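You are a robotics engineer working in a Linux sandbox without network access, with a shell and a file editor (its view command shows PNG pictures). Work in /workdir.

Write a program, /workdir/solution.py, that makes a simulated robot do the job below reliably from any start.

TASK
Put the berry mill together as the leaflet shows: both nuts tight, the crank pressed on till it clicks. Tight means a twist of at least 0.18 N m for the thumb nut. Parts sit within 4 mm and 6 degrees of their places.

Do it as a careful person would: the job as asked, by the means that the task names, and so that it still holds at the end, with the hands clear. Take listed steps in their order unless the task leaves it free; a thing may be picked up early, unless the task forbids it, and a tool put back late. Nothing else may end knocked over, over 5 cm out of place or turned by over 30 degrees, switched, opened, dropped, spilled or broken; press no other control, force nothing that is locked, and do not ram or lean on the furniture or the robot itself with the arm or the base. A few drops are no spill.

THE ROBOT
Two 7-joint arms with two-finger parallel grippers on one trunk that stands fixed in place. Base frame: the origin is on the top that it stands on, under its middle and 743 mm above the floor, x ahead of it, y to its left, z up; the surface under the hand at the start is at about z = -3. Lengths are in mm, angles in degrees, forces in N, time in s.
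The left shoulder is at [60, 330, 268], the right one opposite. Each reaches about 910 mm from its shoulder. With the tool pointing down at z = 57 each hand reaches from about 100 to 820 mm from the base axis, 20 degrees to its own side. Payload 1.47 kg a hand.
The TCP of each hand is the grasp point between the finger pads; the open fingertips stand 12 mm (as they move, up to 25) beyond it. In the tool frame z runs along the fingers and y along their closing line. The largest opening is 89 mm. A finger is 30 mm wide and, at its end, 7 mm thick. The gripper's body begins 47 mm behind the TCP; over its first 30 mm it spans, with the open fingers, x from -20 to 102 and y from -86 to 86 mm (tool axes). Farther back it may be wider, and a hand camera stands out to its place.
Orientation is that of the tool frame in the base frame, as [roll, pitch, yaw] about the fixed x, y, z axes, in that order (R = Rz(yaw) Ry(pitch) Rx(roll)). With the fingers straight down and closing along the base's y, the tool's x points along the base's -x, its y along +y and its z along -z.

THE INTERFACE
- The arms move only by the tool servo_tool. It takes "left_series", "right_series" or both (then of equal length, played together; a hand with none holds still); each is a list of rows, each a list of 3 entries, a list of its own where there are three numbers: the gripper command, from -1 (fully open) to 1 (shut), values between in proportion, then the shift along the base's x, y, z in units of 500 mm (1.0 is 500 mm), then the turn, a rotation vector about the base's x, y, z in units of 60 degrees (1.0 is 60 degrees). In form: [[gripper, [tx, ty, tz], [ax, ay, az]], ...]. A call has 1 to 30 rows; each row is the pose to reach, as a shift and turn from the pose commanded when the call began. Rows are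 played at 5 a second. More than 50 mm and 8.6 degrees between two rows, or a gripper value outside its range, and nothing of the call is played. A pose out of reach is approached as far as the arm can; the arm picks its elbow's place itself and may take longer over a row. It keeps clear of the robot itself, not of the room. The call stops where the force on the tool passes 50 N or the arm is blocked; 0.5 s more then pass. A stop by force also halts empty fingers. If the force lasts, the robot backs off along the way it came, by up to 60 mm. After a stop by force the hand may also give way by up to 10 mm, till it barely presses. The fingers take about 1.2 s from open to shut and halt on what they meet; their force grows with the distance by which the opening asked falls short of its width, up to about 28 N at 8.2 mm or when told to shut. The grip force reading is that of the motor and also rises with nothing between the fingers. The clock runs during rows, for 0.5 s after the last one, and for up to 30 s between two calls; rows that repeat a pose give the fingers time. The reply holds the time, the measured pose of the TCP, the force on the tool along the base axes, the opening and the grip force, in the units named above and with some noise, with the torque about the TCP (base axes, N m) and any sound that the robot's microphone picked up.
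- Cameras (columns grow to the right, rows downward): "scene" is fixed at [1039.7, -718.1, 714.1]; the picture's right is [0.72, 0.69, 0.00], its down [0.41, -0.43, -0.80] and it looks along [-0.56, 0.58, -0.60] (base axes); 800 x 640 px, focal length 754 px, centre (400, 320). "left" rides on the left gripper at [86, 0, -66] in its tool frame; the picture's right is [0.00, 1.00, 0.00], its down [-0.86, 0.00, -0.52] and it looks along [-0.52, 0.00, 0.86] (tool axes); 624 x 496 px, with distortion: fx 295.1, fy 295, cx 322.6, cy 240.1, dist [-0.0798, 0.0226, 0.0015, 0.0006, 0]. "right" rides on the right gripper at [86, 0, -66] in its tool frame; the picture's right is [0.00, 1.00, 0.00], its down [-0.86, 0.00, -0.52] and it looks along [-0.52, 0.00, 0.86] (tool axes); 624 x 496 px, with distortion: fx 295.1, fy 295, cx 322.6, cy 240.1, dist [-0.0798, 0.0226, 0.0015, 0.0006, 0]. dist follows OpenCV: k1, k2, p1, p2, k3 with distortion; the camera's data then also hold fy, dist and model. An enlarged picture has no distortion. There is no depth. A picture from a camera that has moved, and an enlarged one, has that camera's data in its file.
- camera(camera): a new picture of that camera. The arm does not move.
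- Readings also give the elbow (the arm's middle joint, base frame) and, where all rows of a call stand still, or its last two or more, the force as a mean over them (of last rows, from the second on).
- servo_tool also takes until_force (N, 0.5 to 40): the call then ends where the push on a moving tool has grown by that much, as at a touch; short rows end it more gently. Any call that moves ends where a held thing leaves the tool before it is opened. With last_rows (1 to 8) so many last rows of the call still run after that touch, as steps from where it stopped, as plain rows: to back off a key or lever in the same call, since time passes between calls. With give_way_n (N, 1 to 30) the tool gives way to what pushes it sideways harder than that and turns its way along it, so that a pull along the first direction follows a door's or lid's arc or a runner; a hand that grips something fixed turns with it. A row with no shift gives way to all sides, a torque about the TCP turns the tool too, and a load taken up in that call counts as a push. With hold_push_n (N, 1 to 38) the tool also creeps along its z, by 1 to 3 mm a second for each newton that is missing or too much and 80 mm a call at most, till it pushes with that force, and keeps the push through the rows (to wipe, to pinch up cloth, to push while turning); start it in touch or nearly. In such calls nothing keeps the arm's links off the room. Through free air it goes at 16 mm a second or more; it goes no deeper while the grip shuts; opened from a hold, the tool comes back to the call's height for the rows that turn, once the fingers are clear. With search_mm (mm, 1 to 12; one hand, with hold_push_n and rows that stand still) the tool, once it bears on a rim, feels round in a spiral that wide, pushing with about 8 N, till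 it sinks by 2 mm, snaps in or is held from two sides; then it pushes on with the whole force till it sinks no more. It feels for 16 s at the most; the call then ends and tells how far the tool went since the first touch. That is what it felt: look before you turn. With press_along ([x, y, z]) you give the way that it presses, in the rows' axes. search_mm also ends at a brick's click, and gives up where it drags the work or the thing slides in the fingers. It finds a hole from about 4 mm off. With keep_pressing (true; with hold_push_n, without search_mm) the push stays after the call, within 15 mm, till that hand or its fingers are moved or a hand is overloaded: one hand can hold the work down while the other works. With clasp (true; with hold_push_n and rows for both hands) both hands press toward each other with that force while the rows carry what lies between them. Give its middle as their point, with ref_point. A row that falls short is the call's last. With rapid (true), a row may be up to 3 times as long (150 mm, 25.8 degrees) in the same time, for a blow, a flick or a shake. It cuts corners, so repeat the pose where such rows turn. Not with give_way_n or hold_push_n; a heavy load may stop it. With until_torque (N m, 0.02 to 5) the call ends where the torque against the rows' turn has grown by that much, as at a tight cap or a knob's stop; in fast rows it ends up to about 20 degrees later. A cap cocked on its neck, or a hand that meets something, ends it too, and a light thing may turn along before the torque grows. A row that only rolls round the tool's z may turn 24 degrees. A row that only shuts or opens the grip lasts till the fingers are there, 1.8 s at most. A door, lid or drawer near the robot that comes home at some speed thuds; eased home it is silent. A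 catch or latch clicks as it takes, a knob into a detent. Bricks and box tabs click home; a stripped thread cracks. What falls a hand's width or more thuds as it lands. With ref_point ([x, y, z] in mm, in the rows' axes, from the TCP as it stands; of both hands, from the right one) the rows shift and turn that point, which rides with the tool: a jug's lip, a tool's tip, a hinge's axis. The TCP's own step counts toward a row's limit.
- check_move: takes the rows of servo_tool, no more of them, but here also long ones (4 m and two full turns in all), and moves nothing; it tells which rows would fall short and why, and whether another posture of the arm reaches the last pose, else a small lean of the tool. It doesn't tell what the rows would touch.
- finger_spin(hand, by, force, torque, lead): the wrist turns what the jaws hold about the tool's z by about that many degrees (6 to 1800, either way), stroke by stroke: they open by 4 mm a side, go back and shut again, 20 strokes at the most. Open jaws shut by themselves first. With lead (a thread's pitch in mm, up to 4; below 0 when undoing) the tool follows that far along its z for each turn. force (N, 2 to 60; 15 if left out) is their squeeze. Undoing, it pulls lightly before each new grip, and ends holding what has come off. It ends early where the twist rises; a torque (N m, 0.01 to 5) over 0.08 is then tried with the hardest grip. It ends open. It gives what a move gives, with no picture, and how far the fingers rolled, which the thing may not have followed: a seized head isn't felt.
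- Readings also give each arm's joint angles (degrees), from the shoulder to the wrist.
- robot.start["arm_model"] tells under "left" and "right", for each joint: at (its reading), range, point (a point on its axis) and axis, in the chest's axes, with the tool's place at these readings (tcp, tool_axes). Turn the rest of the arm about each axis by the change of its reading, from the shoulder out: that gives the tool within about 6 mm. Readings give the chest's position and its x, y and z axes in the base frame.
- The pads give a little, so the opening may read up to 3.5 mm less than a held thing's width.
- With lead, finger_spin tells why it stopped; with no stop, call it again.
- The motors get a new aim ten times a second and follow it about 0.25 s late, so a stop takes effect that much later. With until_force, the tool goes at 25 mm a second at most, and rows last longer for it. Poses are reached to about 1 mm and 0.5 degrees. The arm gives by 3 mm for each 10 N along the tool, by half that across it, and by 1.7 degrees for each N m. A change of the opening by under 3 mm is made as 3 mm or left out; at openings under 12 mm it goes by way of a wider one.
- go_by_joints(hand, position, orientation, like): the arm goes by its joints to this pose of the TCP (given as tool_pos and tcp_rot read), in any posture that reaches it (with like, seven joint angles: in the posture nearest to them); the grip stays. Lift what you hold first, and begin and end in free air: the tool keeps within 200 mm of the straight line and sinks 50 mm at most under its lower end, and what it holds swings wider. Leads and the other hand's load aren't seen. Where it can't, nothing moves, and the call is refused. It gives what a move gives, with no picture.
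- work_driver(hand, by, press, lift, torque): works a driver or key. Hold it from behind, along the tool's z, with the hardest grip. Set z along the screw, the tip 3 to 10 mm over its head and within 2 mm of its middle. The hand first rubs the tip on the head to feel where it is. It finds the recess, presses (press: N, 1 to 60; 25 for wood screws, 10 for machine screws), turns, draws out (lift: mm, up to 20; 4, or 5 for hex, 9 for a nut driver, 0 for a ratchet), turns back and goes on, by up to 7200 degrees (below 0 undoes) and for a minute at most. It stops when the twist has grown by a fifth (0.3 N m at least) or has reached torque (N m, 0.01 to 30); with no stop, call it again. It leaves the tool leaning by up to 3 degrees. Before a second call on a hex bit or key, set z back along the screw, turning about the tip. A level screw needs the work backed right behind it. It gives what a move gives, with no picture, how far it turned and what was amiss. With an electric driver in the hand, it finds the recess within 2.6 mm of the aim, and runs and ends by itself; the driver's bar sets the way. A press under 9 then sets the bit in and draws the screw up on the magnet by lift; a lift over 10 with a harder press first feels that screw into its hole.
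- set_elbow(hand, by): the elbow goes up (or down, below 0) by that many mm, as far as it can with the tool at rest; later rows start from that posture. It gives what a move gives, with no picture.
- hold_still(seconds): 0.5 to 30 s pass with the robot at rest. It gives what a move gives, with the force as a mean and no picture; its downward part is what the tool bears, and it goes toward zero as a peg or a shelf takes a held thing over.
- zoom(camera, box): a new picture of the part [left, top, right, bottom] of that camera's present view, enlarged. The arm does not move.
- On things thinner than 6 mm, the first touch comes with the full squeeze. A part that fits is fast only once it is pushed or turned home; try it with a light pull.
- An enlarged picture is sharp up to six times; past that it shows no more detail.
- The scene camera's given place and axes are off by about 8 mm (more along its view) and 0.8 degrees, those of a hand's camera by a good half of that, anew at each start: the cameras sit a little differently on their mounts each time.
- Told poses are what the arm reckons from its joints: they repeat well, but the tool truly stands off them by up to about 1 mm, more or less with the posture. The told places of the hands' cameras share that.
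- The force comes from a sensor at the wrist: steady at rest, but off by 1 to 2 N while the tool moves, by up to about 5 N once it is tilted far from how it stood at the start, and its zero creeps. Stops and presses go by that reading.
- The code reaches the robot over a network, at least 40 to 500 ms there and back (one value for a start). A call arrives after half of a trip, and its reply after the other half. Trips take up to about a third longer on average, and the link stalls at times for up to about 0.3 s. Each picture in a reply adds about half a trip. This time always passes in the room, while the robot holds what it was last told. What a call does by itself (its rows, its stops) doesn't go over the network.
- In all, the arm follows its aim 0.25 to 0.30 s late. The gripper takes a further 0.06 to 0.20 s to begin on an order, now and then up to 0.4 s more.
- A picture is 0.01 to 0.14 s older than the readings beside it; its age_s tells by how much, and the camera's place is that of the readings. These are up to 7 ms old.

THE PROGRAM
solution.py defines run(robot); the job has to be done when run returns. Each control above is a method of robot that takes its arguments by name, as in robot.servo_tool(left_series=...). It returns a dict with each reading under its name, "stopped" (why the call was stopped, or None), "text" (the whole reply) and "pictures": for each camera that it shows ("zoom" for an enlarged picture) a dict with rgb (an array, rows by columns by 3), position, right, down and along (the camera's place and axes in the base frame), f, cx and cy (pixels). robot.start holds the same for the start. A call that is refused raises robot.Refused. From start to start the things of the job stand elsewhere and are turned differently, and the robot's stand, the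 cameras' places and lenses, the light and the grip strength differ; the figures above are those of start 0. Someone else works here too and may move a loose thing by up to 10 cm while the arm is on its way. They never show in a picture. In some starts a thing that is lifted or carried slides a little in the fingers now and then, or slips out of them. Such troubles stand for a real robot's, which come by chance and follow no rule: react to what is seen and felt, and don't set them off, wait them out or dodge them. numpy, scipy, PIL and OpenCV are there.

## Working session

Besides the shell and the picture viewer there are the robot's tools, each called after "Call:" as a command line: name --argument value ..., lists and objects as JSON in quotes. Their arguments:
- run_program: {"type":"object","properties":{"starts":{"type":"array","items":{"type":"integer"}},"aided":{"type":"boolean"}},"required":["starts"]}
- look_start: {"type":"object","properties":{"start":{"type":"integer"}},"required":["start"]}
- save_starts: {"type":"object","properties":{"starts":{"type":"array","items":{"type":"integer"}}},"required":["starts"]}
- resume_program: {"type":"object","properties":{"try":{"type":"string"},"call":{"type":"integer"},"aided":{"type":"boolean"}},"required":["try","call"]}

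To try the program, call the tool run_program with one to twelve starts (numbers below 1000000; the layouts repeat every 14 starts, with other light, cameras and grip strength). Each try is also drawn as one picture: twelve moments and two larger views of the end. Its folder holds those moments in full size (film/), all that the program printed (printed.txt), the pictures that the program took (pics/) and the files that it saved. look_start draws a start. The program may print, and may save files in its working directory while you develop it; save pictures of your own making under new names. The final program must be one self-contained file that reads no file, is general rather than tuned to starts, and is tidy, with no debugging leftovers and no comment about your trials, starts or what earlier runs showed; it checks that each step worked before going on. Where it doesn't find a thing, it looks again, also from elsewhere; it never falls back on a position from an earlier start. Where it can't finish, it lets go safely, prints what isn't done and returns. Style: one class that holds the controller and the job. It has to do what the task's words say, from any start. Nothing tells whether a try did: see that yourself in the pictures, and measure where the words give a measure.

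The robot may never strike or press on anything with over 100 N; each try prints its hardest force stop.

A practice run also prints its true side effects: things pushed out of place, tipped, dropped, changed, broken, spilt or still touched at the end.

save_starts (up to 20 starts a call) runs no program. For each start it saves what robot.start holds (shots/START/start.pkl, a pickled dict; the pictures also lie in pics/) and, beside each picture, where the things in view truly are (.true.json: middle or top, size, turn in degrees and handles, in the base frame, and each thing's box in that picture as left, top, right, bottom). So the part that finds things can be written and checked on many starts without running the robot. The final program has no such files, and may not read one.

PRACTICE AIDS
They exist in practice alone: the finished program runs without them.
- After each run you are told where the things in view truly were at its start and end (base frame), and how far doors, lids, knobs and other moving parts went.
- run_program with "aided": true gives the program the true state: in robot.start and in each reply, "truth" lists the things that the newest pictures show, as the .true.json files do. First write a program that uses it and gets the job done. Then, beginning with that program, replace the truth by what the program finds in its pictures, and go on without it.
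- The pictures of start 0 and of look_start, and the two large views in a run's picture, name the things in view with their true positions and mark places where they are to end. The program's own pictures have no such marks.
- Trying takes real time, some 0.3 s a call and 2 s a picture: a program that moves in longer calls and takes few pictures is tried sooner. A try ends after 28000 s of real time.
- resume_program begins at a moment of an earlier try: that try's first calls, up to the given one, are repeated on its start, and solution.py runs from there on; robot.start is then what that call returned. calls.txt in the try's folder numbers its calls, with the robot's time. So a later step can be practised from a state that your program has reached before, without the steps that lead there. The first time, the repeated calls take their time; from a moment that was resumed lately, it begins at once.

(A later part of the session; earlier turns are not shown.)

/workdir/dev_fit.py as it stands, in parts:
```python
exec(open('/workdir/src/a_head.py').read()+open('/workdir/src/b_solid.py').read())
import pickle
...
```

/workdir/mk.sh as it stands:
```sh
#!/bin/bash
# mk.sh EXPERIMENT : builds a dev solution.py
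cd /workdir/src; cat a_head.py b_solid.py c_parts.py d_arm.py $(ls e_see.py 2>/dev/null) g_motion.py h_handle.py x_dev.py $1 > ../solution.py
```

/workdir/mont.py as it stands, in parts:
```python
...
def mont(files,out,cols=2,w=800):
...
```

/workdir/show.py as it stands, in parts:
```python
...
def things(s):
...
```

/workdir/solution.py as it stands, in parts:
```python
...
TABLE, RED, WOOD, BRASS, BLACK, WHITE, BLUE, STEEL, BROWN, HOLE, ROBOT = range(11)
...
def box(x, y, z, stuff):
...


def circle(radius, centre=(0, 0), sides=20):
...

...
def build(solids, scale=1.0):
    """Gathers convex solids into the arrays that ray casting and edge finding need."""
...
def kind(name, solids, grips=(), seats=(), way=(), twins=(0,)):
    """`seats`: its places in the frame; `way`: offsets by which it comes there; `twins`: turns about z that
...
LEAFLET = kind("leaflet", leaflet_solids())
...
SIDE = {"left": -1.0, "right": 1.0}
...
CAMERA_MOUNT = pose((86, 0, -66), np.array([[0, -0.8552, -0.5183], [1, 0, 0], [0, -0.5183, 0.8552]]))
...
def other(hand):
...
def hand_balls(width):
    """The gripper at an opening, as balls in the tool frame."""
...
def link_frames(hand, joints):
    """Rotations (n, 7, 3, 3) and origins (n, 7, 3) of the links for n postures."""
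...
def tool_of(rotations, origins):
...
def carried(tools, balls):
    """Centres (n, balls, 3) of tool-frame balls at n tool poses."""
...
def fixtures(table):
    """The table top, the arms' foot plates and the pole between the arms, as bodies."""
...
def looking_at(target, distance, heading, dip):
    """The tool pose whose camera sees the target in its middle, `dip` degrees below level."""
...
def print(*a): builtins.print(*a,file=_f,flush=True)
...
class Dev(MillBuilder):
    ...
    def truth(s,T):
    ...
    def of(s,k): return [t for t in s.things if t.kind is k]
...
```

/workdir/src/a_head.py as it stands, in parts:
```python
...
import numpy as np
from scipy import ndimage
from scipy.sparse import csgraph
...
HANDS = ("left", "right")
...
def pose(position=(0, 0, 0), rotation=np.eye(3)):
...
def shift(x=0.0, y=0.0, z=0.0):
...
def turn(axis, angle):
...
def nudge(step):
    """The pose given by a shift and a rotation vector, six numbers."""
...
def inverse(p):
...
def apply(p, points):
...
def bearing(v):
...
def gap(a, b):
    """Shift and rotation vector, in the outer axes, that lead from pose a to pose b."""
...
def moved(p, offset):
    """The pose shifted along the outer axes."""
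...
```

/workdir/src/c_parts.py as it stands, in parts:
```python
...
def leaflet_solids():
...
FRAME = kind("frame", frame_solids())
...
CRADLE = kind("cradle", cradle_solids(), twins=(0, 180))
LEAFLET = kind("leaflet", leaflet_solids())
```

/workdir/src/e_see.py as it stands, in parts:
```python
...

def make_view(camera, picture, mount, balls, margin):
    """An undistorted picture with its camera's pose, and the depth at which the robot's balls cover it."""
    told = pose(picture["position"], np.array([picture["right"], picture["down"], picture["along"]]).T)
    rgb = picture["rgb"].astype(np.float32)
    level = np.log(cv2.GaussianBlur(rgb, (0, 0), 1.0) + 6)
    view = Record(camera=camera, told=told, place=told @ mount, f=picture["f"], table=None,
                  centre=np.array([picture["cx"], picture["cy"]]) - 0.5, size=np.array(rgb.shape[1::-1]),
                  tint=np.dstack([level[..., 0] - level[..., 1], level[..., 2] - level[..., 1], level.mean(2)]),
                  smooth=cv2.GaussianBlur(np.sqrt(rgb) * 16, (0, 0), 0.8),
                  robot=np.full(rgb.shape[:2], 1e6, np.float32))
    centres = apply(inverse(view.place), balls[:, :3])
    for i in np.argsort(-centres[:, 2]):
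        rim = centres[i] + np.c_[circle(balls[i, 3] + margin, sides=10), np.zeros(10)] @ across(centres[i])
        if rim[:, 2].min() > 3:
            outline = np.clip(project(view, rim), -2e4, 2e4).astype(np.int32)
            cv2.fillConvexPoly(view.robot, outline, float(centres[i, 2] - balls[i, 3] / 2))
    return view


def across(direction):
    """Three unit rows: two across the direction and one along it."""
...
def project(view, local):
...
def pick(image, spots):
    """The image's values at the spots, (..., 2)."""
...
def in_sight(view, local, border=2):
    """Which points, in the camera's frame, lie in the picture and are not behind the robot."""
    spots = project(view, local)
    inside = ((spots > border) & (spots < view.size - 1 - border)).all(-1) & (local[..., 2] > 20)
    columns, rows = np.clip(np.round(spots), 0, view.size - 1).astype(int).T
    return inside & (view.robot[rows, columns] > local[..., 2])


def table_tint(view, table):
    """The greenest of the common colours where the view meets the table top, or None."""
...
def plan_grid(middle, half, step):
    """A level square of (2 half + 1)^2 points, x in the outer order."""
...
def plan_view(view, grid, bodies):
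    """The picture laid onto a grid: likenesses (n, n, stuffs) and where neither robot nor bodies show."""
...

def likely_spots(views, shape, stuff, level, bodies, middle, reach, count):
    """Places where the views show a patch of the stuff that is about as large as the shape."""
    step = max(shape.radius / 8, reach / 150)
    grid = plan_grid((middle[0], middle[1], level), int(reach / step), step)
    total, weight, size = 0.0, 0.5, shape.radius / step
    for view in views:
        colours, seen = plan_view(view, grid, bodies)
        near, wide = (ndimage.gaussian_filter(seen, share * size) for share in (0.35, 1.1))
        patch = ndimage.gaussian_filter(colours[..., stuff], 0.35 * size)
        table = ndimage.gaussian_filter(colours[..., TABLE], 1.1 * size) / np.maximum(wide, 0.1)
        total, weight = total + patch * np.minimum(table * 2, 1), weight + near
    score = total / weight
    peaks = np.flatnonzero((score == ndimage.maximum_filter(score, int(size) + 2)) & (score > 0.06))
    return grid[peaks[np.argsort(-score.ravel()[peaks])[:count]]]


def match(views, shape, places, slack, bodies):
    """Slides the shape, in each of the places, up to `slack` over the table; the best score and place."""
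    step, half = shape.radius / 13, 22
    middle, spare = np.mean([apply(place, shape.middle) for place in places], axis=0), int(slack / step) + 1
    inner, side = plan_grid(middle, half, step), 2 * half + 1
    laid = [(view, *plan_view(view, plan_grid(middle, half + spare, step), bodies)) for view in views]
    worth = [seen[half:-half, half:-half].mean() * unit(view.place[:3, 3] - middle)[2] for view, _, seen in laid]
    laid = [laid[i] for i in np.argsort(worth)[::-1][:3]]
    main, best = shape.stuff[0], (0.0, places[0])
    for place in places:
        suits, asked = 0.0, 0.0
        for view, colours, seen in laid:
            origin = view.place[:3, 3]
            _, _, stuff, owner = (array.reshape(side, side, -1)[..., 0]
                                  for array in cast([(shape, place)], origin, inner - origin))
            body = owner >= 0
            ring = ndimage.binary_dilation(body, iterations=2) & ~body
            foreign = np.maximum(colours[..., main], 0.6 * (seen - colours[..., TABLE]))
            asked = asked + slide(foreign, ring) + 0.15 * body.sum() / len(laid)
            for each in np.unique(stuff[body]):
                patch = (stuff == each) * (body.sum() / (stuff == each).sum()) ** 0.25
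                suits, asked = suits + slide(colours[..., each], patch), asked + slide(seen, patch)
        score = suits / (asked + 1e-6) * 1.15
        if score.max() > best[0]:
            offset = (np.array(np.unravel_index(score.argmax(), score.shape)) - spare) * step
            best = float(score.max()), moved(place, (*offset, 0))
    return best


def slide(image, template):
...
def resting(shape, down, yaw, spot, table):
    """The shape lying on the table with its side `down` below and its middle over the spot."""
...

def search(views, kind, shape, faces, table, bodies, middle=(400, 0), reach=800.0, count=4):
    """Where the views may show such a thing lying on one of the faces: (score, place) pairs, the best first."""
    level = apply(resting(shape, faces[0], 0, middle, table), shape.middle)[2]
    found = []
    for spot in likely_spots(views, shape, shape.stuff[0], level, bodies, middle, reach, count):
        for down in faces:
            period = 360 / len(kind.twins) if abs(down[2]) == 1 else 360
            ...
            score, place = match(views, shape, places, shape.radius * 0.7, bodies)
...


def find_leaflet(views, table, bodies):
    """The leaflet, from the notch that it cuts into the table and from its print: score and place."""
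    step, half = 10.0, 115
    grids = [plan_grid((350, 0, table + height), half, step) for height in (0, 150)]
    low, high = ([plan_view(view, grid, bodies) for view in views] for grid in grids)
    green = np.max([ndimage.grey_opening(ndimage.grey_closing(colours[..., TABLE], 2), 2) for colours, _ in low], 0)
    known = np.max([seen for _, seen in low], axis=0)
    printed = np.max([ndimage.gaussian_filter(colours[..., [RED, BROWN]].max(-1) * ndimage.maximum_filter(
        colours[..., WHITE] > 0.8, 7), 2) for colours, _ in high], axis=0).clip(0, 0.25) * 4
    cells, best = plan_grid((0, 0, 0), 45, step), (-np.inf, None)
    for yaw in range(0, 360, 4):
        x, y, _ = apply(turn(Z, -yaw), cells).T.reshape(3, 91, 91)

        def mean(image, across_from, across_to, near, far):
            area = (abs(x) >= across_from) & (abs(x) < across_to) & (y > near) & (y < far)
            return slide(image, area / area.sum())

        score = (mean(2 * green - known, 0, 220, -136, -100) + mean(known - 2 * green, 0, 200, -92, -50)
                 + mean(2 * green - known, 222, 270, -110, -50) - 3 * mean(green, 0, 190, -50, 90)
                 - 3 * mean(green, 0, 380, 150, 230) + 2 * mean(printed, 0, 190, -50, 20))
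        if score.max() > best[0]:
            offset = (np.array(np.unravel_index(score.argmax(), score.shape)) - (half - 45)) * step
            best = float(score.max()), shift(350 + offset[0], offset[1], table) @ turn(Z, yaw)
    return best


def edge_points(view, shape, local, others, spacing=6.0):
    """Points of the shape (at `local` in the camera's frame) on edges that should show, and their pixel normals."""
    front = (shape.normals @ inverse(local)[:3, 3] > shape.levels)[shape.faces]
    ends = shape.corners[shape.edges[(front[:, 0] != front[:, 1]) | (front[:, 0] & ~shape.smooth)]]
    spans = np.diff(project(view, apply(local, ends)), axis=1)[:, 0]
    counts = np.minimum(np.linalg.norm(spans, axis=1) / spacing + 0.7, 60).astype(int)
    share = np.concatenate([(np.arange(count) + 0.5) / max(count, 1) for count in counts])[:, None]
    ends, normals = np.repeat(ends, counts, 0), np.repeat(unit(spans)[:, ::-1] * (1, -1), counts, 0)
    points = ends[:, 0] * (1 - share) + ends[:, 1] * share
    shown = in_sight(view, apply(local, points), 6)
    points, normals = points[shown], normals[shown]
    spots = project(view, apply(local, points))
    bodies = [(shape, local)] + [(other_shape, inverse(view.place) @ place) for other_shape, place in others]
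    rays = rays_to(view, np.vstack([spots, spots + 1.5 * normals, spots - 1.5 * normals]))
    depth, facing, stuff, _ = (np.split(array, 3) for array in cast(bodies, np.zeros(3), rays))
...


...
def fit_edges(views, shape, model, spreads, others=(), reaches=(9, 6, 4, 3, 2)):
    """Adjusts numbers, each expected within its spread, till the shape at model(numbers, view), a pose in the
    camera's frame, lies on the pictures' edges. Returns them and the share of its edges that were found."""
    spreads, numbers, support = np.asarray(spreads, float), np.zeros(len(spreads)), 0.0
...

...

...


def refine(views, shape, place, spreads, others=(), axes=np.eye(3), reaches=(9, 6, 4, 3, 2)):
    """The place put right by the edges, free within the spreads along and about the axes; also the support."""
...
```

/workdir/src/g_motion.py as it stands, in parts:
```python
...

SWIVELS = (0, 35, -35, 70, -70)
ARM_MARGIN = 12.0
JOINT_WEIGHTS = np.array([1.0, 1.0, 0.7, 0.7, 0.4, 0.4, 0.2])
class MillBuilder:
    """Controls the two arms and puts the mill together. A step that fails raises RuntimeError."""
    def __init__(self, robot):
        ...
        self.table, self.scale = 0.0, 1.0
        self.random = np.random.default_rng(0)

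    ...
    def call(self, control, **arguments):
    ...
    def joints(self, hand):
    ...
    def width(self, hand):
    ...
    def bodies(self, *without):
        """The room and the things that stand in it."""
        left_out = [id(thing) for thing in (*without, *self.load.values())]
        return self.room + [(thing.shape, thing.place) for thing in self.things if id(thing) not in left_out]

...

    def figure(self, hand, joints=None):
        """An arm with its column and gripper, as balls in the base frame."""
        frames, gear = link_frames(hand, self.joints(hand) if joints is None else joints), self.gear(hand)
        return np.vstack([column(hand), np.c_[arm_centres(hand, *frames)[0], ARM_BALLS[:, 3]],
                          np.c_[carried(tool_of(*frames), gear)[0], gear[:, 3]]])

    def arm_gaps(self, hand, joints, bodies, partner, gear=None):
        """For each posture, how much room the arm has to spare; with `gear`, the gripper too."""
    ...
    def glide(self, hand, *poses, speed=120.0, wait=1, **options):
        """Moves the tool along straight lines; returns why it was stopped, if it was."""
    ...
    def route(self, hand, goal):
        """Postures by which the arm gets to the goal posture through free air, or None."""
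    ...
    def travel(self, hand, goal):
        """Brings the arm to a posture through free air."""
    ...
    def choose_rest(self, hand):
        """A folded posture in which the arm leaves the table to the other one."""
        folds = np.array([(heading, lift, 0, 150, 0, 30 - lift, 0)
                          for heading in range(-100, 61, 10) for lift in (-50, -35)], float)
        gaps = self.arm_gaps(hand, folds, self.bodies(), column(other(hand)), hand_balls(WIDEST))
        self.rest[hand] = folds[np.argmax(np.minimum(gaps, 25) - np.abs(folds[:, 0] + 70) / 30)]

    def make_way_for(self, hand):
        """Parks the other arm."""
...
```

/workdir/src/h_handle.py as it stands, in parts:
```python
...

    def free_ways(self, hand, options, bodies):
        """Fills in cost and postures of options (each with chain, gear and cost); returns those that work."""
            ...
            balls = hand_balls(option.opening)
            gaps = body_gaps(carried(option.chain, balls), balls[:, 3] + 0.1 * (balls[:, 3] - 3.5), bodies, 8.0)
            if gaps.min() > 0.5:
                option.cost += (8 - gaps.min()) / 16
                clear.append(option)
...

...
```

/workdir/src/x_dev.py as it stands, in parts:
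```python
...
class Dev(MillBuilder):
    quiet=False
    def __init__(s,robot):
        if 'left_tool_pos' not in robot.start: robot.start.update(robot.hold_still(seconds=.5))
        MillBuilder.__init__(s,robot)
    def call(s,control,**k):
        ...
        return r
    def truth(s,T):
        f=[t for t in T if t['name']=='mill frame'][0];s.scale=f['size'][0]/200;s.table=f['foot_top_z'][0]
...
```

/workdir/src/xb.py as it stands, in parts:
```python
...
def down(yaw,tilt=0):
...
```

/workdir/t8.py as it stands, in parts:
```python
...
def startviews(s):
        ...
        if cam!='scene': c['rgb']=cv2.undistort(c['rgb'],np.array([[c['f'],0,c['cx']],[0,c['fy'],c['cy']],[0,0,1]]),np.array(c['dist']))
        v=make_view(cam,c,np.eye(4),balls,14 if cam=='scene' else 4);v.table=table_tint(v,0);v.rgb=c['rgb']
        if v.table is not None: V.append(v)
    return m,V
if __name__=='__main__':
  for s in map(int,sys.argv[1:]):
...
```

```bash
cd /workdir; python - <<'E'
s=open('src/e_see.py').read()
s=s.replace('def make_view(camera, picture, mount, balls, margin):','def make_view(camera, picture, mount, balls):')
s=s.replace("        rim = centres[i] + np.c_[circle(balls[i, 3] + margin, sides=10), np.zeros(10)] @ across(centres[i])\n",
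"        radius = balls[i, 3] + 0.015 * np.linalg.norm(centres[i])\n        rim = centres[i] + circle(radius, sides=10) @ across(centres[i])[:2]\n")
a=s.index('def likely_spots');b=s.index('def match(')
s=s[:a]+'''def table_outline(views, table):
    """The convex outline of the table top, as far as the views show it."""
    grid = plan_grid((350, 0, table), 110, 10.0)
    green = np.max([ndimage.binary_opening(plan_view(view, grid, ())[0][..., TABLE] > 0.9) for view in views], 0)
    patches = ndimage.label(ndimage.binary_opening(green, iterations=2))[0].ravel()
    sizes = np.bincount(patches, patches > 0)
    return cv2.convexHull(grid[sizes[patches] > 0.2 * sizes.max(), :2].astype(np.float32))


def inside(outline, spot):
    """How far the spot lies inside the outline; below 0 outside."""
    return cv2.pointPolygonTest(outline, (float(spot[0]), float(spot[1])), True)


def likely_spots(views, shape, bodies, middle, reach):
    """Places where the views show a patch of the shape's main stuff amid the table, the best first."""
    step = max(shape.radius / 8, reach / 150)
    grid = plan_grid(middle, int(reach / step), step)
    total, weight, size = 0.0, 0.5, shape.radius / step
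    for view in views:
        colours, seen = plan_view(view, grid, bodies)
        near, wide = (ndimage.gaussian_filter(seen, share * size) for share in (0.35, 1.1))
        patch = ndimage.gaussian_filter(colours[..., shape.stuff[0]], 0.35 * size)
        table = ndimage.gaussian_filter(colours[..., TABLE], 1.1 * size) / np.maximum(wide, 0.1)
        total, weight = total + patch * np.minimum(table * 2, 1), weight + near
    score = total / weight
    peaks = np.flatnonzero((score == ndimage.maximum_filter(score, int(size) + 2)) & (score > 0.06))
    return grid[peaks[np.argsort(-score.ravel()[peaks])]]


'''+s[b:]
a=s.index('def search(');b=s.index('def find_leaflet')
s=s[:a]+'''def search(views, kind, shape, down, level, spot, bodies):
    """The best score and place for such a thing near the spot, lying on its side `down` at the level."""
    period = 360 / len(kind.twins) if abs(down[2]) == 1 else 360
    places = [resting(shape, down, yaw, spot, level) for yaw in np.arange(0, period, 20)]
    score, place = match(views, shape, places, shape.radius * 0.7, bodies)
    if score < 0.25:
        return score, place
    return match(views, shape, [spun(shape, place, yaw) for yaw in range(-12, 13, 4)], shape.radius * 0.2, bodies)


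def spun(shape, place, yaw):
    """The place turned about the upright through the shape's middle."""
    pivot = pose(apply(place, shape.middle))
    return pivot @ turn(Z, yaw) @ inverse(pivot) @ place


'''+s[b:]
s=s.replace("    inside = ((spots > border)","    within = ((spots > border)").replace("return inside & (view.robot","return within & (view.robot")
open('src/e_see.py','w').write(s)
s=open('src/g_motion.py').read()
s=s.replace('''        self.random = np''','''        self.frame = self.outline = None
        self.views, self.unseen = [], []
        self.mounts = {camera: np.eye(4) for camera in CAMERAS}
        self.tints = {camera: [] for camera in CAMERAS}
        self.random = np''')
s=s.replace("return self.room + [(thing","return self.room + self.unseen + [(thing")
s=s.replace('SWIVELS = (','CAMERAS = (*HANDS, "scene")\nSWIVELS = (')
s=s.replace('''    def figure(self, hand, joints=None):
        """An arm with its column and gripper, as balls in the base frame."""
        frames, gear = link_frames(hand, self.joints(hand) if joints is None else joints), self.gear(hand)
''','''    def figure(self, hand, joints=None, loaded=True):
        """An arm with its column and gripper, as balls in the base frame."""
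        frames = link_frames(hand, self.joints(hand) if joints is None else joints)
        gear = self.gear(hand) if loaded else hand_balls(self.width(hand))
        tool = self.tool(hand)[None] if joints is None else tool_of(*frames)
''').replace("np.c_[carried(tool_of(*frames), gear)[0], gear[:, 3]]])","np.c_[carried(tool, gear)[0], gear[:, 3]]])")
open('src/g_motion.py','w').write(s)
E
sed -i 's/g_motion.py h_handle.py/g_motion.py f_look.py h_handle.py $(ls i_job.py 2>\/dev\/null)/' mk.sh
cat > src/f_look.py <<'E'

    # ----------------------------------------------------------- looking

    def look(self, camera, target=None, radius=0.0):
        """An undistorted picture; with a target, enlarged to show that far around it."""
        lens = self.robot.start["pictures"][camera]
        size = np.array(lens["rgb"].shape[1::-1])
        low, high = np.zeros(2), size
        if target is not None:
            local = apply(inverse(self.tool(camera) @ CAMERA_MOUNT @ self.mounts[camera]), target)
            slope = local[:2] / max(local[2], 1)
            spot = slope * (1 - 0.06 * min(slope @ slope, 2)) * lens["f"] + (lens["cx"], lens["cy"])
            half = size * np.clip(lens["f"] * radius / max(local[2], 1) / size[1], 0.1, 0.5)
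            low = np.clip(spot - half, 0, size - 2 * half)
            high = low + 2 * half
        picture = self.call("zoom", camera=camera, box=[int(edge) for edge in (*low, *high)])["pictures"]["zoom"]
        robot = np.vstack([self.figure(hand, loaded=False) for hand in HANDS])
        view = make_view(camera, picture, self.mounts[camera], robot)
        if target is None:
            tint = table_tint(view, self.table)
            self.tints[camera] += [] if tint is None else [tint]
        view.table = self.table_colour(camera)
        return view

    def table_colour(self, camera):
        return np.median(self.tints[camera] or sum(self.tints.values(), []), axis=0)

    def viewpoints(self, hand, target, distance, headings, dips):
        """Free poses from which the hand's camera sees the target, the easiest first."""
        options = [Record(chain=looking_at(target, distance, heading, dip)[None], opening=self.width(hand),
                          heading=heading, cost=abs(dip - dips[0]) / 30) for heading in headings for dip in dips]
        options = self.free_ways(hand, options, self.bodies(), 25)
        return sorted(options, key=lambda option: option.cost + self.effort(hand, option.joints[0]))

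    def effort(self, hand, joints):
        return np.linalg.norm((joints - self.joints(hand)) * JOINT_WEIGHTS) / 150

    def go_to_see(self, hand, target, distance, headings=range(0, 360, 30), dips=(70, 55, 40)):
        """Brings the hand's camera to bear on the target; tells whether that could be done."""
        for option in self.viewpoints(hand, target, distance, headings, dips)[:2]:
            self.make_way_for(hand)
            if self.route(hand, option.joints[0]) is not None:
                self.travel(hand, option.joints[0])
                return True
        return False

    def find_room(self):
        """Finds the leaflet, and the wall that it stands against, before the arms travel."""
        self.room = fixtures(self.table)
        self.views = [self.look(camera) for camera in CAMERAS[::-1]]
        for hand, angle in (*itertools.product(HANDS, (50, -100)), (None, 0)):
            score, place = find_leaflet(self.views, self.table, self.room[1:])
            if score > 2.8:
                break
            if hand is None:
                raise RuntimeError("the leaflet is not to be seen")
            self.glide(hand, self.aim[hand] @ turn(Z, angle))
            self.views += [self.look(hand), self.look("scene")]
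        self.leaflet = Record(place=place, scale=1.0)
        self.measure_room()

    def measure_room(self):
        """Fits the leaflet to the views and sets up the fixed things from it and the table's height."""
        shape = build(LEAFLET.solids[:1], self.leaflet.scale)
        start = moved(self.leaflet.place, (0, 0, self.table - self.leaflet.place[2, 3])) @ shift(y=-96)

        def placed(numbers):
            return start @ shift(*numbers[:2]) @ turn(Z, numbers[2]) @ shift(y=96 * (1 + numbers[3]))

        def model(numbers, view):
            local = inverse(view.place) @ placed(numbers)
            return pose(local[:3, 3] / (1 + numbers[3]), local[:3, :3])

        numbers, _ = fit_edges(self.views, shape, model, (20, 15, 6, 0.04), reaches=(24, 18, 12, 9, 6, 4, 3))
        self.leaflet = Record(place=placed(numbers), scale=self.leaflet.scale * (1 + numbers[3]))
        wall = box((-3000, 3000), (100, 400), (-800, 2000), WHITE)
        self.room = fixtures(self.table) + [(build(solids, self.leaflet.scale), self.leaflet.place)
                                            for solids in (LEAFLET.solids, [wall])]
        for hand in HANDS:
            self.choose_rest(hand)

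    def sweep(self, hand, spots):
        """Adds overviews of the table around the spots, given for the right hand."""
        for x, y in spots:
            if self.go_to_see(hand, (x, y * SIDE[hand], self.table), 480):
                self.views.append(self.look(hand))

    def study_frame(self, hand):
        """Close views of the frame from several sides, each with the frame's pose in the camera's frame."""
        frame, studies = self.frame, []
        middle, heading = apply(frame.place, frame.shape.middle), bearing(frame.place[:3, 0])
        for side, dip in ((35, 65), (125, 50), (215, 70), (305, 55)):
            if self.go_to_see(hand, middle, 300, heading + side + np.array([0, 20, -20]), (dip, 60, 45)):
                self.views.append(self.look(hand))
                studies.append(self.look(hand, middle, 150))
        return studies

    def calibrate(self, studies, table_spread):
        """Finds the cameras' true mounts, the mill's scale and the table's height from views of the frame."""
        frame, start = self.frame, self.frame.place
        corners, seen = frame.shape.corners[::5], []
        for view in studies:
            turns = [spun(frame.shape, start, yaw) for yaw in (-6, -3, 0, 3, 6)]
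            place = match([view], frame.shape, turns, 40, ())[1]
            place, support = refine([view], frame.shape, place, (10, 10, 20, 1.5, 1.5, 3), reaches=(16, 12, 8, 6, 4, 3, 2))
            if support > 0.4:
                seen.append((view, project(view, apply(inverse(view.place) @ place, corners))))
        if not all(sum(view.camera == hand for view, _ in seen) >= 2 for hand in HANDS):
            raise RuntimeError("the frame was not seen well enough")
        spreads = np.r_[30, 30, table_spread, 5, 0.04, np.tile((5, 5, 7, 0.6, 0.6, 0.6), 2), 9, 9, 14, 1, 1, 1]

        def mount(numbers, camera):
            return nudge(numbers[5:].reshape(3, 6)[CAMERAS.index(camera)])

        def placed(numbers):
            return shift(*start[:2, 3], self.table) @ shift(*numbers[:3]) @ turn(Z, bearing(start[:3, 0]) + numbers[3])

        def model(numbers, view):
            local = inverse(view.told @ mount(numbers, view.camera)) @ placed(numbers)
            return pose(local[:3, 3] / (1 + numbers[4]), local[:3, :3])

        def misses(numbers):
            return np.concatenate([(project(view, apply(model(numbers, view), corners)) - spots).ravel() / 2
                                   for view, spots in seen] + [numbers / spreads / 2])

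        numbers = optimize.least_squares(misses, np.zeros(len(spreads)), loss="soft_l1", x_scale=spreads).x
        self.mounts = {camera: mount(numbers, camera) for camera in CAMERAS}
        frame.place = placed(numbers)
        self.table, self.scale = frame.place[2, 3], self.scale * (1 + numbers[4])
        for thing in self.things:
            thing.shape = build(thing.kind.solids, self.scale)
        for view in self.views + studies:
            view.place, view.table = view.told @ self.mounts[view.camera], self.table_colour(view.camera)
E
python - <<'E'
s=open('/workdir/src/a_head.py').read().replace('from scipy import ndimage','from scipy import ndimage, optimize');open('/workdir/src/a_head.py','w').write(s)
s=open('/workdir/src/h_handle.py').read()
s=s.replace('def free_ways(self, hand, options, bodies):','def free_ways(self, hand, options, bodies, least=0.5):').replace('bodies, 8.0)\n            if gaps.min() > 0.5:','bodies, least + 8)\n            if gaps.min() > least:').replace('(8 - gaps.min()) / 16','(least + 8 - gaps.min()) / 16')
open('/workdir/src/h_handle.py','w').write(s)
E
cat > t9.py <<'E'
exec(open('solution.py').read())
from show import things
import sys
for s in map(int,sys.argv[1:]):
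    st=pickle.load(open(f'shots/{s}/start.pkl','rb'));m=Dev(Record(start=st));m.truth(things(s))
    tl=m.of(LEAFLET)
    def look(cam):
        c=dict(st['pictures'][cam])
        if cam!='scene': c['rgb']=cv2.undistort(c['rgb'],np.array([[c['f'],0,c['cx']],[0,c['fy'],c['cy']],[0,0,1]]),np.array(c['dist']))
        v=make_view(cam,c,np.eye(4),np.vstack([m.figure(h) for h in HANDS]));v.table=table_tint(v,0);return v
    m.look=look;m.things=[];m.table=0;m.find_room();o=f'{s} {m.leaflet.scale:.2f}'
    for l in tl: g=gap(l.place,m.leaflet.place);o+=f' {l.shape.highs.max(0)[0]/210:.2f} {(g[:3]@l.place[:3,:3])[:2].round()} {g[5]:.1f}'
    m.unseen=[(build([box((-1500,1500),(-1500,1500),(0,150),TABLE)]),np.eye(4))];m.unseen=[]
    for h in HANDS:
        r=m.route(h,m.rest[h]);o+=f' |{h[0]} {m.rest[h][:2]} {None if r is None else len(r)} g '+str(m.arm_gaps(h,np.array([m.joints(h),m.rest[h]]),m.bodies(),m.figure(other(h)),m.gear(h)).round())
    print(o)
E
./mk.sh _x.py; export OMP_NUM_THREADS=1 OPENBLAS_NUM_THREADS=1; (python t9.py 0 1 2 3 4 5 6 14 > o1.txt 2>&1 &  python t9.py 7 8 9 10 11 12 13 28 > o2.txt 2>&1; wait); cat o1.txt o2.txt
```

```text
0 1.02 1.00 [-44.  42.] 11.5 |l [-10. -50.] 4 g [-46.  -6.] |r [-70. -50.] 2 g [28. 28.]
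1 0.97 0.95 [-4.  1.] 0.2 |l [-70. -50.] 2 g [28. 28.] |r [-70. -50.] 2 g [28. 28.]
2 0.93 0.94 [ 1. -8.] -0.2 |l [-70. -50.] 2 g [28. 28.] |r [-10. -50.] 2 g [28. 28.]
3 0.97 |l [-70. -50.] 2 g [28. 28.] |r [-90. -50.] 3 g [28. 28.]
4 0.99 0.98 [9. 5.] -0.8 |l [-90. -50.] 4 g [28. 28.] |r [-70. -50.] 2 g [28. 28.]
5 1.02 1.04 [-4.  1.] -0.5 |l [  0. -50.] 4 g [-27.  -0.] |r [-70. -50.] 2 g [28. 28.]
6 1.04 1.06 [-1.  4.] 0.3 |l [-70. -50.] 2 g [28. 28.] |r [-70. -50.] 2 g [28. 28.]
14 1.00 1.00 [22. 20.] 21.1 |l [-20. -50.] None g [-122.  -95.] |r [-70. -50.] 2 g [28. 28.]
7 1.02 1.03 [-3.  0.] 0.7 |l [-70. -50.] 2 g [28. 28.] |r [-90. -50.] 4 g [28. 28.]
8 0.98 0.97 [0. 8.] 0.1 |l [  0. -50.] 4 g [ -3. -52.] |r [-70. -50.] 2 g [28. 28.]
9 1.01 1.00 [-5.  3.] 0.4 |l [-70. -50.] 2 g [28. 28.] |r [-70. -50.] 2 g [28. 28.]
10 0.91 0.96 [ 1. -3.] 0.2 |l [-70. -50.] 2 g [28. 28.] |r [-70. -50.] 2 g [28. 28.]
11 1.01 0.98 [ 1. 13.] 2.2 |l [  0. -50.] 3 g [28. 28.] |r [-70. -50.] 2 g [28. 28.]
12 0.97 1.00 [ 378. -810.] -175.5 |l [-70. -50.] 2 g [28. 28.] |r [-70. -50.] 2 g [28. 28.]
13 0.96 0.97 [-1.  5.] -0.3 |l [ 10. -50.] 2 g [28. 28.] |r [-70. -50.] 2 g [28. 28.]
28 1.01 1.00 [ 122. -827.] 179.8 |l [-70. -50.] 2 g [28. 28.] |r [-30. -50.] 2 g [28. 27.]
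```

```bash
cd /workdir; cat > t10.py <<'E'
exec(open('t8.py').read().split("if __name__")[0].replace(",14 if cam=='scene' else 4",""))
from mont import mont
ims=[]
for s in map(int,sys.argv[1:]):
    m,V=startviews(s);grid=plan_grid((350,0,0),190,5.);B=fixtures(0)[1:];out=np.zeros((381,381,3));best=np.zeros((381,381))
    for v in V:
        c,seen=plan_view(v,grid,B);rgb=pick(v.rgb,project(v,apply(inverse(v.place),grid))).reshape(381,381,3)
        w=seen*(.1+c[...,0]);out[w>best]=(rgb*(1+.5*(c[...,:1]>.9)*np.array([-1,1,-1])))[w>best];best=np.maximum(best,w)
    im=out.clip(0,255).astype(np.uint8)[...,::-1].copy();px=lambda P:np.int32((P[:,1::-1]-[0,350])/5+190)
    sc,L=find_leaflet(V,0,B);R=np.array([[-210,-96,0],[210,-96,0],[210,96,0],[-210,96,0]])
    cv2.polylines(im,[px(apply(L,R))],False,(0,0,255))
    for l in m.of(LEAFLET): cv2.polylines(im,[px(apply(l.place,R*l.shape.highs.max(0)[0]/210))],True,(255,0,0))
    for h in HANDS:
        for b in m.figure(h)[:50]: cv2.circle(im,tuple(px(b[None])[0].tolist()),int(b[3]/5),(0,255,255))
    cv2.putText(im,f'{s} {sc:.1f}',(4,20),0,.6,(255,255,255),2);ims.append(im)
mont(ims,'v/a.png',4,381)
E
python t10.py 0 14 28 12 5 8 13 11
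```

```text
(no output)
```

View /workdir/v/a.png

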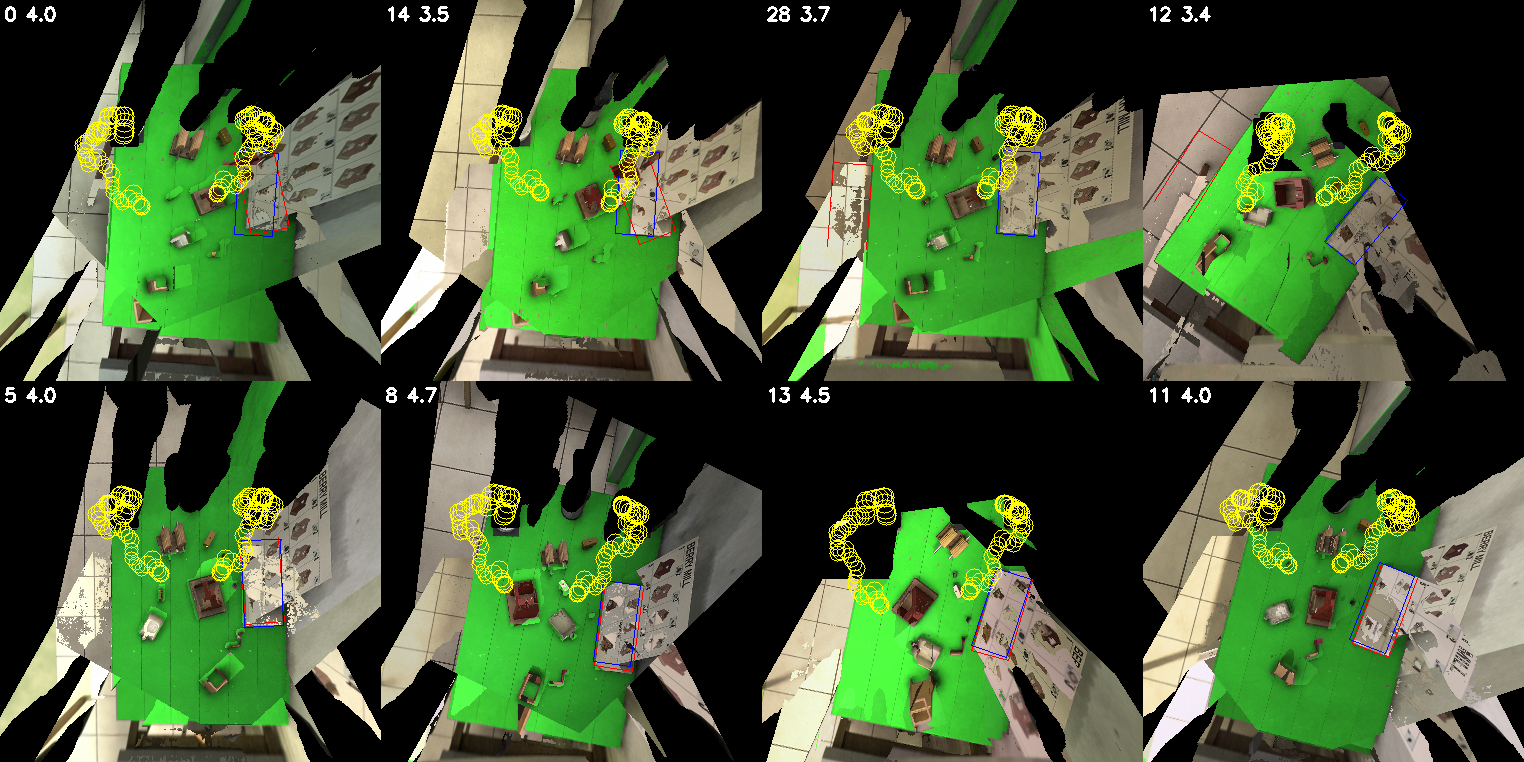

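```bash
cd /workdir; cat > t11.py <<'E'
exec(open('t8.py').read().split("if __name__")[0].replace(",14 if cam=='scene' else 4",""))
from mont import mont
ims=[]
for s in (1,4,9,28):
    m,V=startviews(s);l=m.of(LEAFLET)[0];k=l.shape.highs.max(0)[0]/210;v=V[0]
    z,x=np.mgrid[285:-15:-1.,-230:230:1.];P=np.dstack([x,-96+141*z/265,z])*k
    q=project(v,apply(inverse(v.place)@l.place,P));im=pick(v.rgb,q)[...,::-1].copy();u=pick(v.tint,q)[...,0]-v.table[0]
    for a in range(-200,201,100): cv2.line(im,(230+a,0),(230+a,300),(255,0,0))
    for a in range(0,300,50): cv2.line(im,(0,285-a),(460,285-a),(255,0,0))
    ims.append(im if s!=28 else np.dstack([(u*500).clip(0,255).astype(np.uint8)]*3))
mont(ims,'v/a.png',2,460)
E
python t11.py
```

```text
(no output)
```

View /workdir/v/a.png

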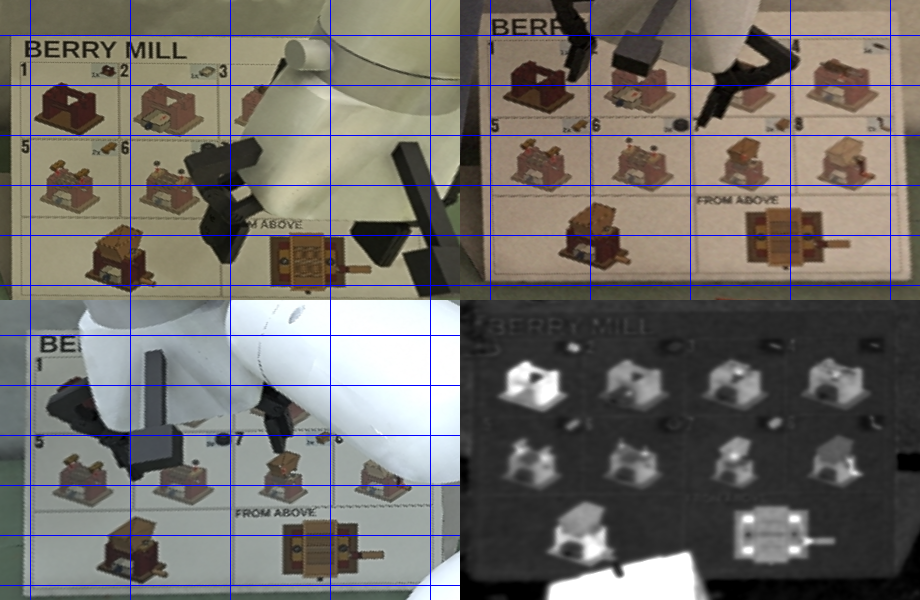

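```bash
cd /workdir; python - <<'E'
s=open('src/e_see.py').read()
a=s.index('def find_leaflet');b=s.index('def edge_points')
s=s[:a]+'''def find_leaflet(views, table, bodies):
    """The leaflet, from the notch that it cuts into the table and from its printed pictures: score and place."""
    step, half, spare = 10.0, 115, 30
    low = [plan_view(view, plan_grid((350, 0, table), half, step), bodies) for view in views]
    green = np.max([colours[..., TABLE] for colours, _ in low], axis=0)
    ground = 2 * green - np.max([seen for _, seen in low], axis=0)
    prints = {}
    for height, view in itertools.product(PRINTED, views):
        local = apply(inverse(view.place), plan_grid((350, 0, table + height), half, step))
        red = ((pick(view.tint, project(view, local))[:, 0] - view.table[0]) * in_sight(view, local)).reshape(green.shape)
        ink, paper = ndimage.uniform_filter(1.0 * (red > 0.21), 3), 1.0 * (abs(red - 0.13) < 0.07)
        prints.setdefault(height, []).append((ink, ndimage.uniform_filter(paper, 2)))
    cells, best = plan_grid((0, 0, 0), spare, step), (-np.inf, None)
    for yaw in range(0, 360, 3):
        x, y, _ = apply(turn(Z, -yaw), cells).T.reshape(3, 2 * spare + 1, -1)

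        def mean(inner, outer, near, far):
            area = (abs(x) >= inner) & (abs(x) < outer) & (y > near) & (y < far)
            return slide(ground, area / area.sum())

        def at(image, *offset):
            return np.roll(image, -np.round(apply(turn(Z, yaw), (*offset, 0))[:2] / step).astype(int), (0, 1))

        score = mean(0, 220, -136, -100) - mean(0, 200, -92, 0) + mean(222, 270, -110, -50) / 2
        for height, columns in PRINTED.items():
            marks = np.max([ink * at(paper, 52, 0) * at(paper, -52, 0) for ink, paper in prints[height]], axis=0)
            marks = ndimage.maximum_filter(marks, 2)
            score += 0.6 * sum(at(marks, column, 141 * height / 265 - 96) for column in columns)[spare:-spare, spare:-spare]
        if score.max() > best[0]:
            offset = (np.array(np.unravel_index(score.argmax(), score.shape)) - (half - spare)) * step
            best = float(score.max()), shift(350 + offset[0], offset[1], table) @ turn(Z, yaw)
    return best


def wall_distance(views, leaflet):
    """How far behind the leaflet's middle the table ends."""
    grid = apply(leaflet, plan_grid((0, 0, 0), 140, 5.0))
    green = np.max([plan_view(view, grid, ())[0][..., TABLE] > 0.9 for view in views], axis=0).sum(0)[156:190]
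    ended = np.flatnonzero(green <= 0.4 * green[0])
    return max(75.0 + 5 * ended[0], 100.0) if len(ended) else 100.0


'''+s[b:]
open('src/e_see.py','w').write(s)
s=open('src/c_parts.py').read()
s=s.replace('leaflet_solids())\n','leaflet_solids())\nPRINTED = {44: (-107, 85), 120: (-154, -51, 51, 154), 196: (-154, -51, 51, 154)}  # its pictures, by height\n')
open('src/c_parts.py','w').write(s)
s=open('src/f_look.py').read()
s=s.replace('''        wall = box((-3000, 3000), (100, 400), (-800, 2000), WHITE)
        self.room = fixtures(self.table) + [(build(solids, self.leaflet.scale), self.leaflet.place)
                                            for solids in (LEAFLET.solids, [wall])]''','''        wall = box((-3000, 3000), (wall_distance(self.views, self.leaflet.place), 500), (-800, 2000), WHITE)
        self.room = fixtures(self.table) + [(shape, self.leaflet.place) for shape in (
            build(LEAFLET.solids, self.leaflet.scale), build([wall]))]''')
s=s.replace("            if score > 2.8:","            self.leaf_score = score\n            if score > 2.8:")
open('src/f_look.py','w').write(s)
s=open('t9.py').read()
s=s.replace("o=f'{s} {m.leaflet.scale:.2f}'","o=f'{s} sc {m.leaf_score:.1f} wall {m.room[-1][0].lows[0,1]:.0f} {m.leaflet.scale:.2f}'").replace("for h in HANDS:\n        r=","for h in HANDS:\n        if min(m.arm_gaps(h,np.array([m.joints(h),m.rest[h]]),m.bodies(),m.figure(other(h)),m.gear(h)))>20: continue\n        r=")
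open('t9.py','w').write(s)
E
./mk.sh _x.py; export OMP_NUM_THREADS=1 OPENBLAS_NUM_THREADS=1; (python t9.py $(seq 0 15) > o1.txt 2>&1 &  python t9.py $(seq 16 28) 42 56 1000 1001 1002 > o2.txt 2>&1; wait); cat o1.txt o2.txt
```

```text
0 sc 5.6 wall 150 1.05 1.00 [-39.  54.] -0.5
1 sc 6.1 wall 135 0.97 0.95 [-4.  1.] 0.2
2 sc 7.4 wall 115 0.92 0.94 [ 1. -7.] -0.5
3 sc 7.6 wall 155 0.97
4 sc 6.9 wall 150 0.99 0.98 [9. 5.] -0.8
5 sc 7.1 wall 110 1.02 1.04 [-4.  1.] -0.6 |l [  0. -50.] 4 g [-19.   8.]
6 sc 6.5 wall 195 1.04 1.06 [-1.  4.] 0.3
7 sc 8.0 wall 115 1.02 1.03 [-3.  0.] 0.7
8 sc 7.6 wall 160 0.95 0.97 [27. 17.] 3.3 |l [  0. -50.] 4 g [28. -6.]
9 sc 6.3 wall 135 1.01 1.00 [-5.  3.] 0.4
10 sc 6.0 wall 135 0.94 0.96 [-9. -2.] 0.4
11 sc 7.6 wall 160 1.01 0.98 [ 1. 13.] 2.2
12 sc 5.8 wall 165 0.95 1.00 [-0. -6.] 0.3
13 sc 6.7 wall 180 0.95 0.97 [-2.  5.] -0.3
14 sc 5.1 wall 145 1.04 1.00 [-11.  76.] -1.2
15 sc 5.8 wall 150 0.94 0.95 [-1.  3.] -0.9
16 sc 8.0 wall 115 0.95 0.94 [-3.  4.] -0.1
17 sc 7.9 wall 140 0.96 0.95 [-4. -3.] 0.0
18 sc 7.2 wall 140 1.01 0.98 [-1.  6.] -0.6
19 sc 6.8 wall 115 1.06 1.04 [-13.  18.] -1.1 |l [  0. -50.] 4 g [ 6. 26.]
20 sc 6.2 wall 185 1.07 1.06 [-5. -3.] -0.0
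21 sc 6.4 wall 140 1.01 1.03 [ 1. -5.] -0.2
22 sc 5.9 wall 135 0.96 0.97 [ 1. -7.] 0.9 |l [  0. -50.] 4 g [-11. -37.]
23 sc 7.1 wall 115 0.99 1.00 [-4.  8.] 0.6
24 sc 6.6 wall 140 0.93 0.96 [16.  6.] 0.9
25 sc 6.9 wall 170 0.99 0.98 [-1. -1.] -0.1
26 sc 8.0 wall 165 0.98 1.00 [  3. -12.] 1.5
27 sc 6.7 wall 165 0.97 0.97 [-3. -0.] 0.4
28 sc 6.6 wall 100 1.01 1.00 [-5. -3.] -1.1 |l [  0. -35.] None g [-27.  -5.]
42 sc 7.3 wall 110 1.01 1.00 [ -8. -10.] 3.0 |l [  0. -50.] 4 g [-40. -12.]
56 sc 7.0 wall 140 1.02 1.00 [-7. 14.] -1.3
1000 sc 7.2 wall 200 1.06 1.06 [-0. -1.] 1.5
1001 sc 8.0 wall 110 1.02 1.03 [-5. -3.] -0.4
1002 sc 8.3 wall 125 0.97 0.97 [-6.  3.] -2.2 |l [ 10. -35.] 4 g [-5. -3.]
```

```bash
cd /workdir; python - <<'E'
s=open('src/g_motion.py').read()
s=s.replace('''        folds = np.array([(heading, lift, 0, 150, 0, 30 - lift, 0)
                          for heading in range(-100, 61, 10) for lift in (-50, -35)], float)
''','''        folds = np.array([(heading, lift, 0, elbow, 0, 180 - elbow - lift, 0) for heading in range(-100, 61, 10)
                          for lift, elbow in ((-50, 150), (-50, 125), (-30, 110), (-10, 100))], float)
''').replace("np.abs(folds[:, 0] + 70) / 30)]","np.abs(folds[:, 0] + 70) / 30 + folds[:, 3] / 20)]")
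open('src/g_motion.py','w').write(s)
s=open('src/f_look.py').read()
s=s.replace("reaches=(24, 18, 12, 9, 6, 4, 3))","reaches=(12, 9, 6, 4, 3))").replace("(20, 15, 6, 0.04)","(10, 10, 3, 0.04)").replace("score > 2.8","score > 4.2")
open('src/f_look.py','w').write(s)
E
cat > src/x10.py <<'E'
def run(robot):
    m=Dev(robot);m.quiet=True;t0=time.time()
    m.find_room();print('leaf',m.leaf_score,time.time()-t0)
    m.unseen=[(build([box((-1500,1500),(-1500,1500),(0,150),TABLE)]),np.eye(4))]
    st=[]
    for h in ('right','left'):
        m.sweep(h,[(150,-170),(450,-330),(720,-150)]);print('swept',len(m.views),time.time()-t0)
        if h=='right':
            m.measure_room();sh=build(FRAME.solids,.96);m.scale=.96;B=m.room[1:]
            R=[search(m.views,FRAME,sh,-Z,m.table,p,B) for p in likely_spots(m.views,sh,B,(400,0,70),800)[:3]]
            sc,p=max(R,key=lambda r:r[0]);m.frame=Record(kind=FRAME,shape=sh,place=p);m.things=[m.frame];print('frame',[r[0] for r in R])
        st+=m.study_frame(h);print('studied',len(st),time.time()-t0)
    m.travel('left',m.rest['left']);m.views.append(m.look('scene'));st.append(m.views[-1])
    pickle.dump(dict(raw=m.raw,studies=[v.no for v in st],views=[v.no for v in m.views],frame=m.frame.place,leaflet=m.leaflet,tints=m.tints),open('views.pkl','wb'))
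    m.calibrate(st,10);print(m.table,m.scale,m.frame.place[:3,3],bearing(m.frame.place[:3,0]),[gap(np.eye(4),v).round(1) for v in m.mounts.values()],time.time()-t0)
E
python - <<'E'
s=open('/workdir/src/x_dev.py').read()
s=s.replace("    def truth(s,T):","""    def look(s,camera,*a):
        v=MillBuilder.look(s,camera,*a);s.raw=getattr(s,'raw',[]);v.no=len(s.raw)
        s.raw.append(dict(camera=camera,picture=s.now['pictures']['zoom'],balls=np.vstack([s.figure(h,loaded=False) for h in HANDS]),truth=s.now.get('truth'),full=not a,tool={h:s.tool(h) for h in HANDS}));return v
    def truth(s,T):""")
s=s.replace("def __init__(s,robot):\n","def __init__(s,robot):\n        cv2.setNumThreads(1)\n")
open('/workdir/src/x_dev.py','w').write(s)
E
./mk.sh x10.py; export OMP_NUM_THREADS=1 OPENBLAS_NUM_THREADS=1; (python t9.py 0 14 8 22 11 > o1.txt 2>&1 &  python t9.py 28 42 1002 5 19 > o2.txt 2>&1; wait); cat o1.txt o2.txt
```

```text
0 sc 5.6 wall 150 1.05 1.00 [-39.  54.] -0.5
14 sc 5.1 wall 140 1.04 1.00 [-13.  78.] -1.0
8 sc 7.6 wall 110 0.97 0.97 [34.  8.] -0.4 |l [ 60. -10.] 3 g [13. -4.]
22 sc 5.9 wall 135 0.96 0.97 [ 1. -7.] 0.9 |l [ 60. -10.] 3 g [-11.  -6.]
11 sc 7.6 wall 175 0.99 0.98 [ 8. 18.] 0.5
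28 sc 6.6 wall 100 1.02 1.00 [-7. -6.] 0.3 |l [ 60. -10.] 3 g [-39. -14.]
42 sc 7.3 wall 110 1.00 1.00 [ -6. -11.] 2.7 |l [ 60. -10.] 2 g [-40.  16.]
1002 sc 8.3 wall 120 0.98 0.97 [-8.  4.] -3.0 |l [ 60. -10.] 3 g [-2. 24.]
5 sc 7.1 wall 110 1.02 1.04 [-4.  1.] -0.5 |l [ 40. -10.] 3 g [-19.  28.]
19 sc 6.8 wall 115 1.00 1.04 [0. 6.] 1.5 |l [ 40. -10.] 3 g [-22.  19.]
```

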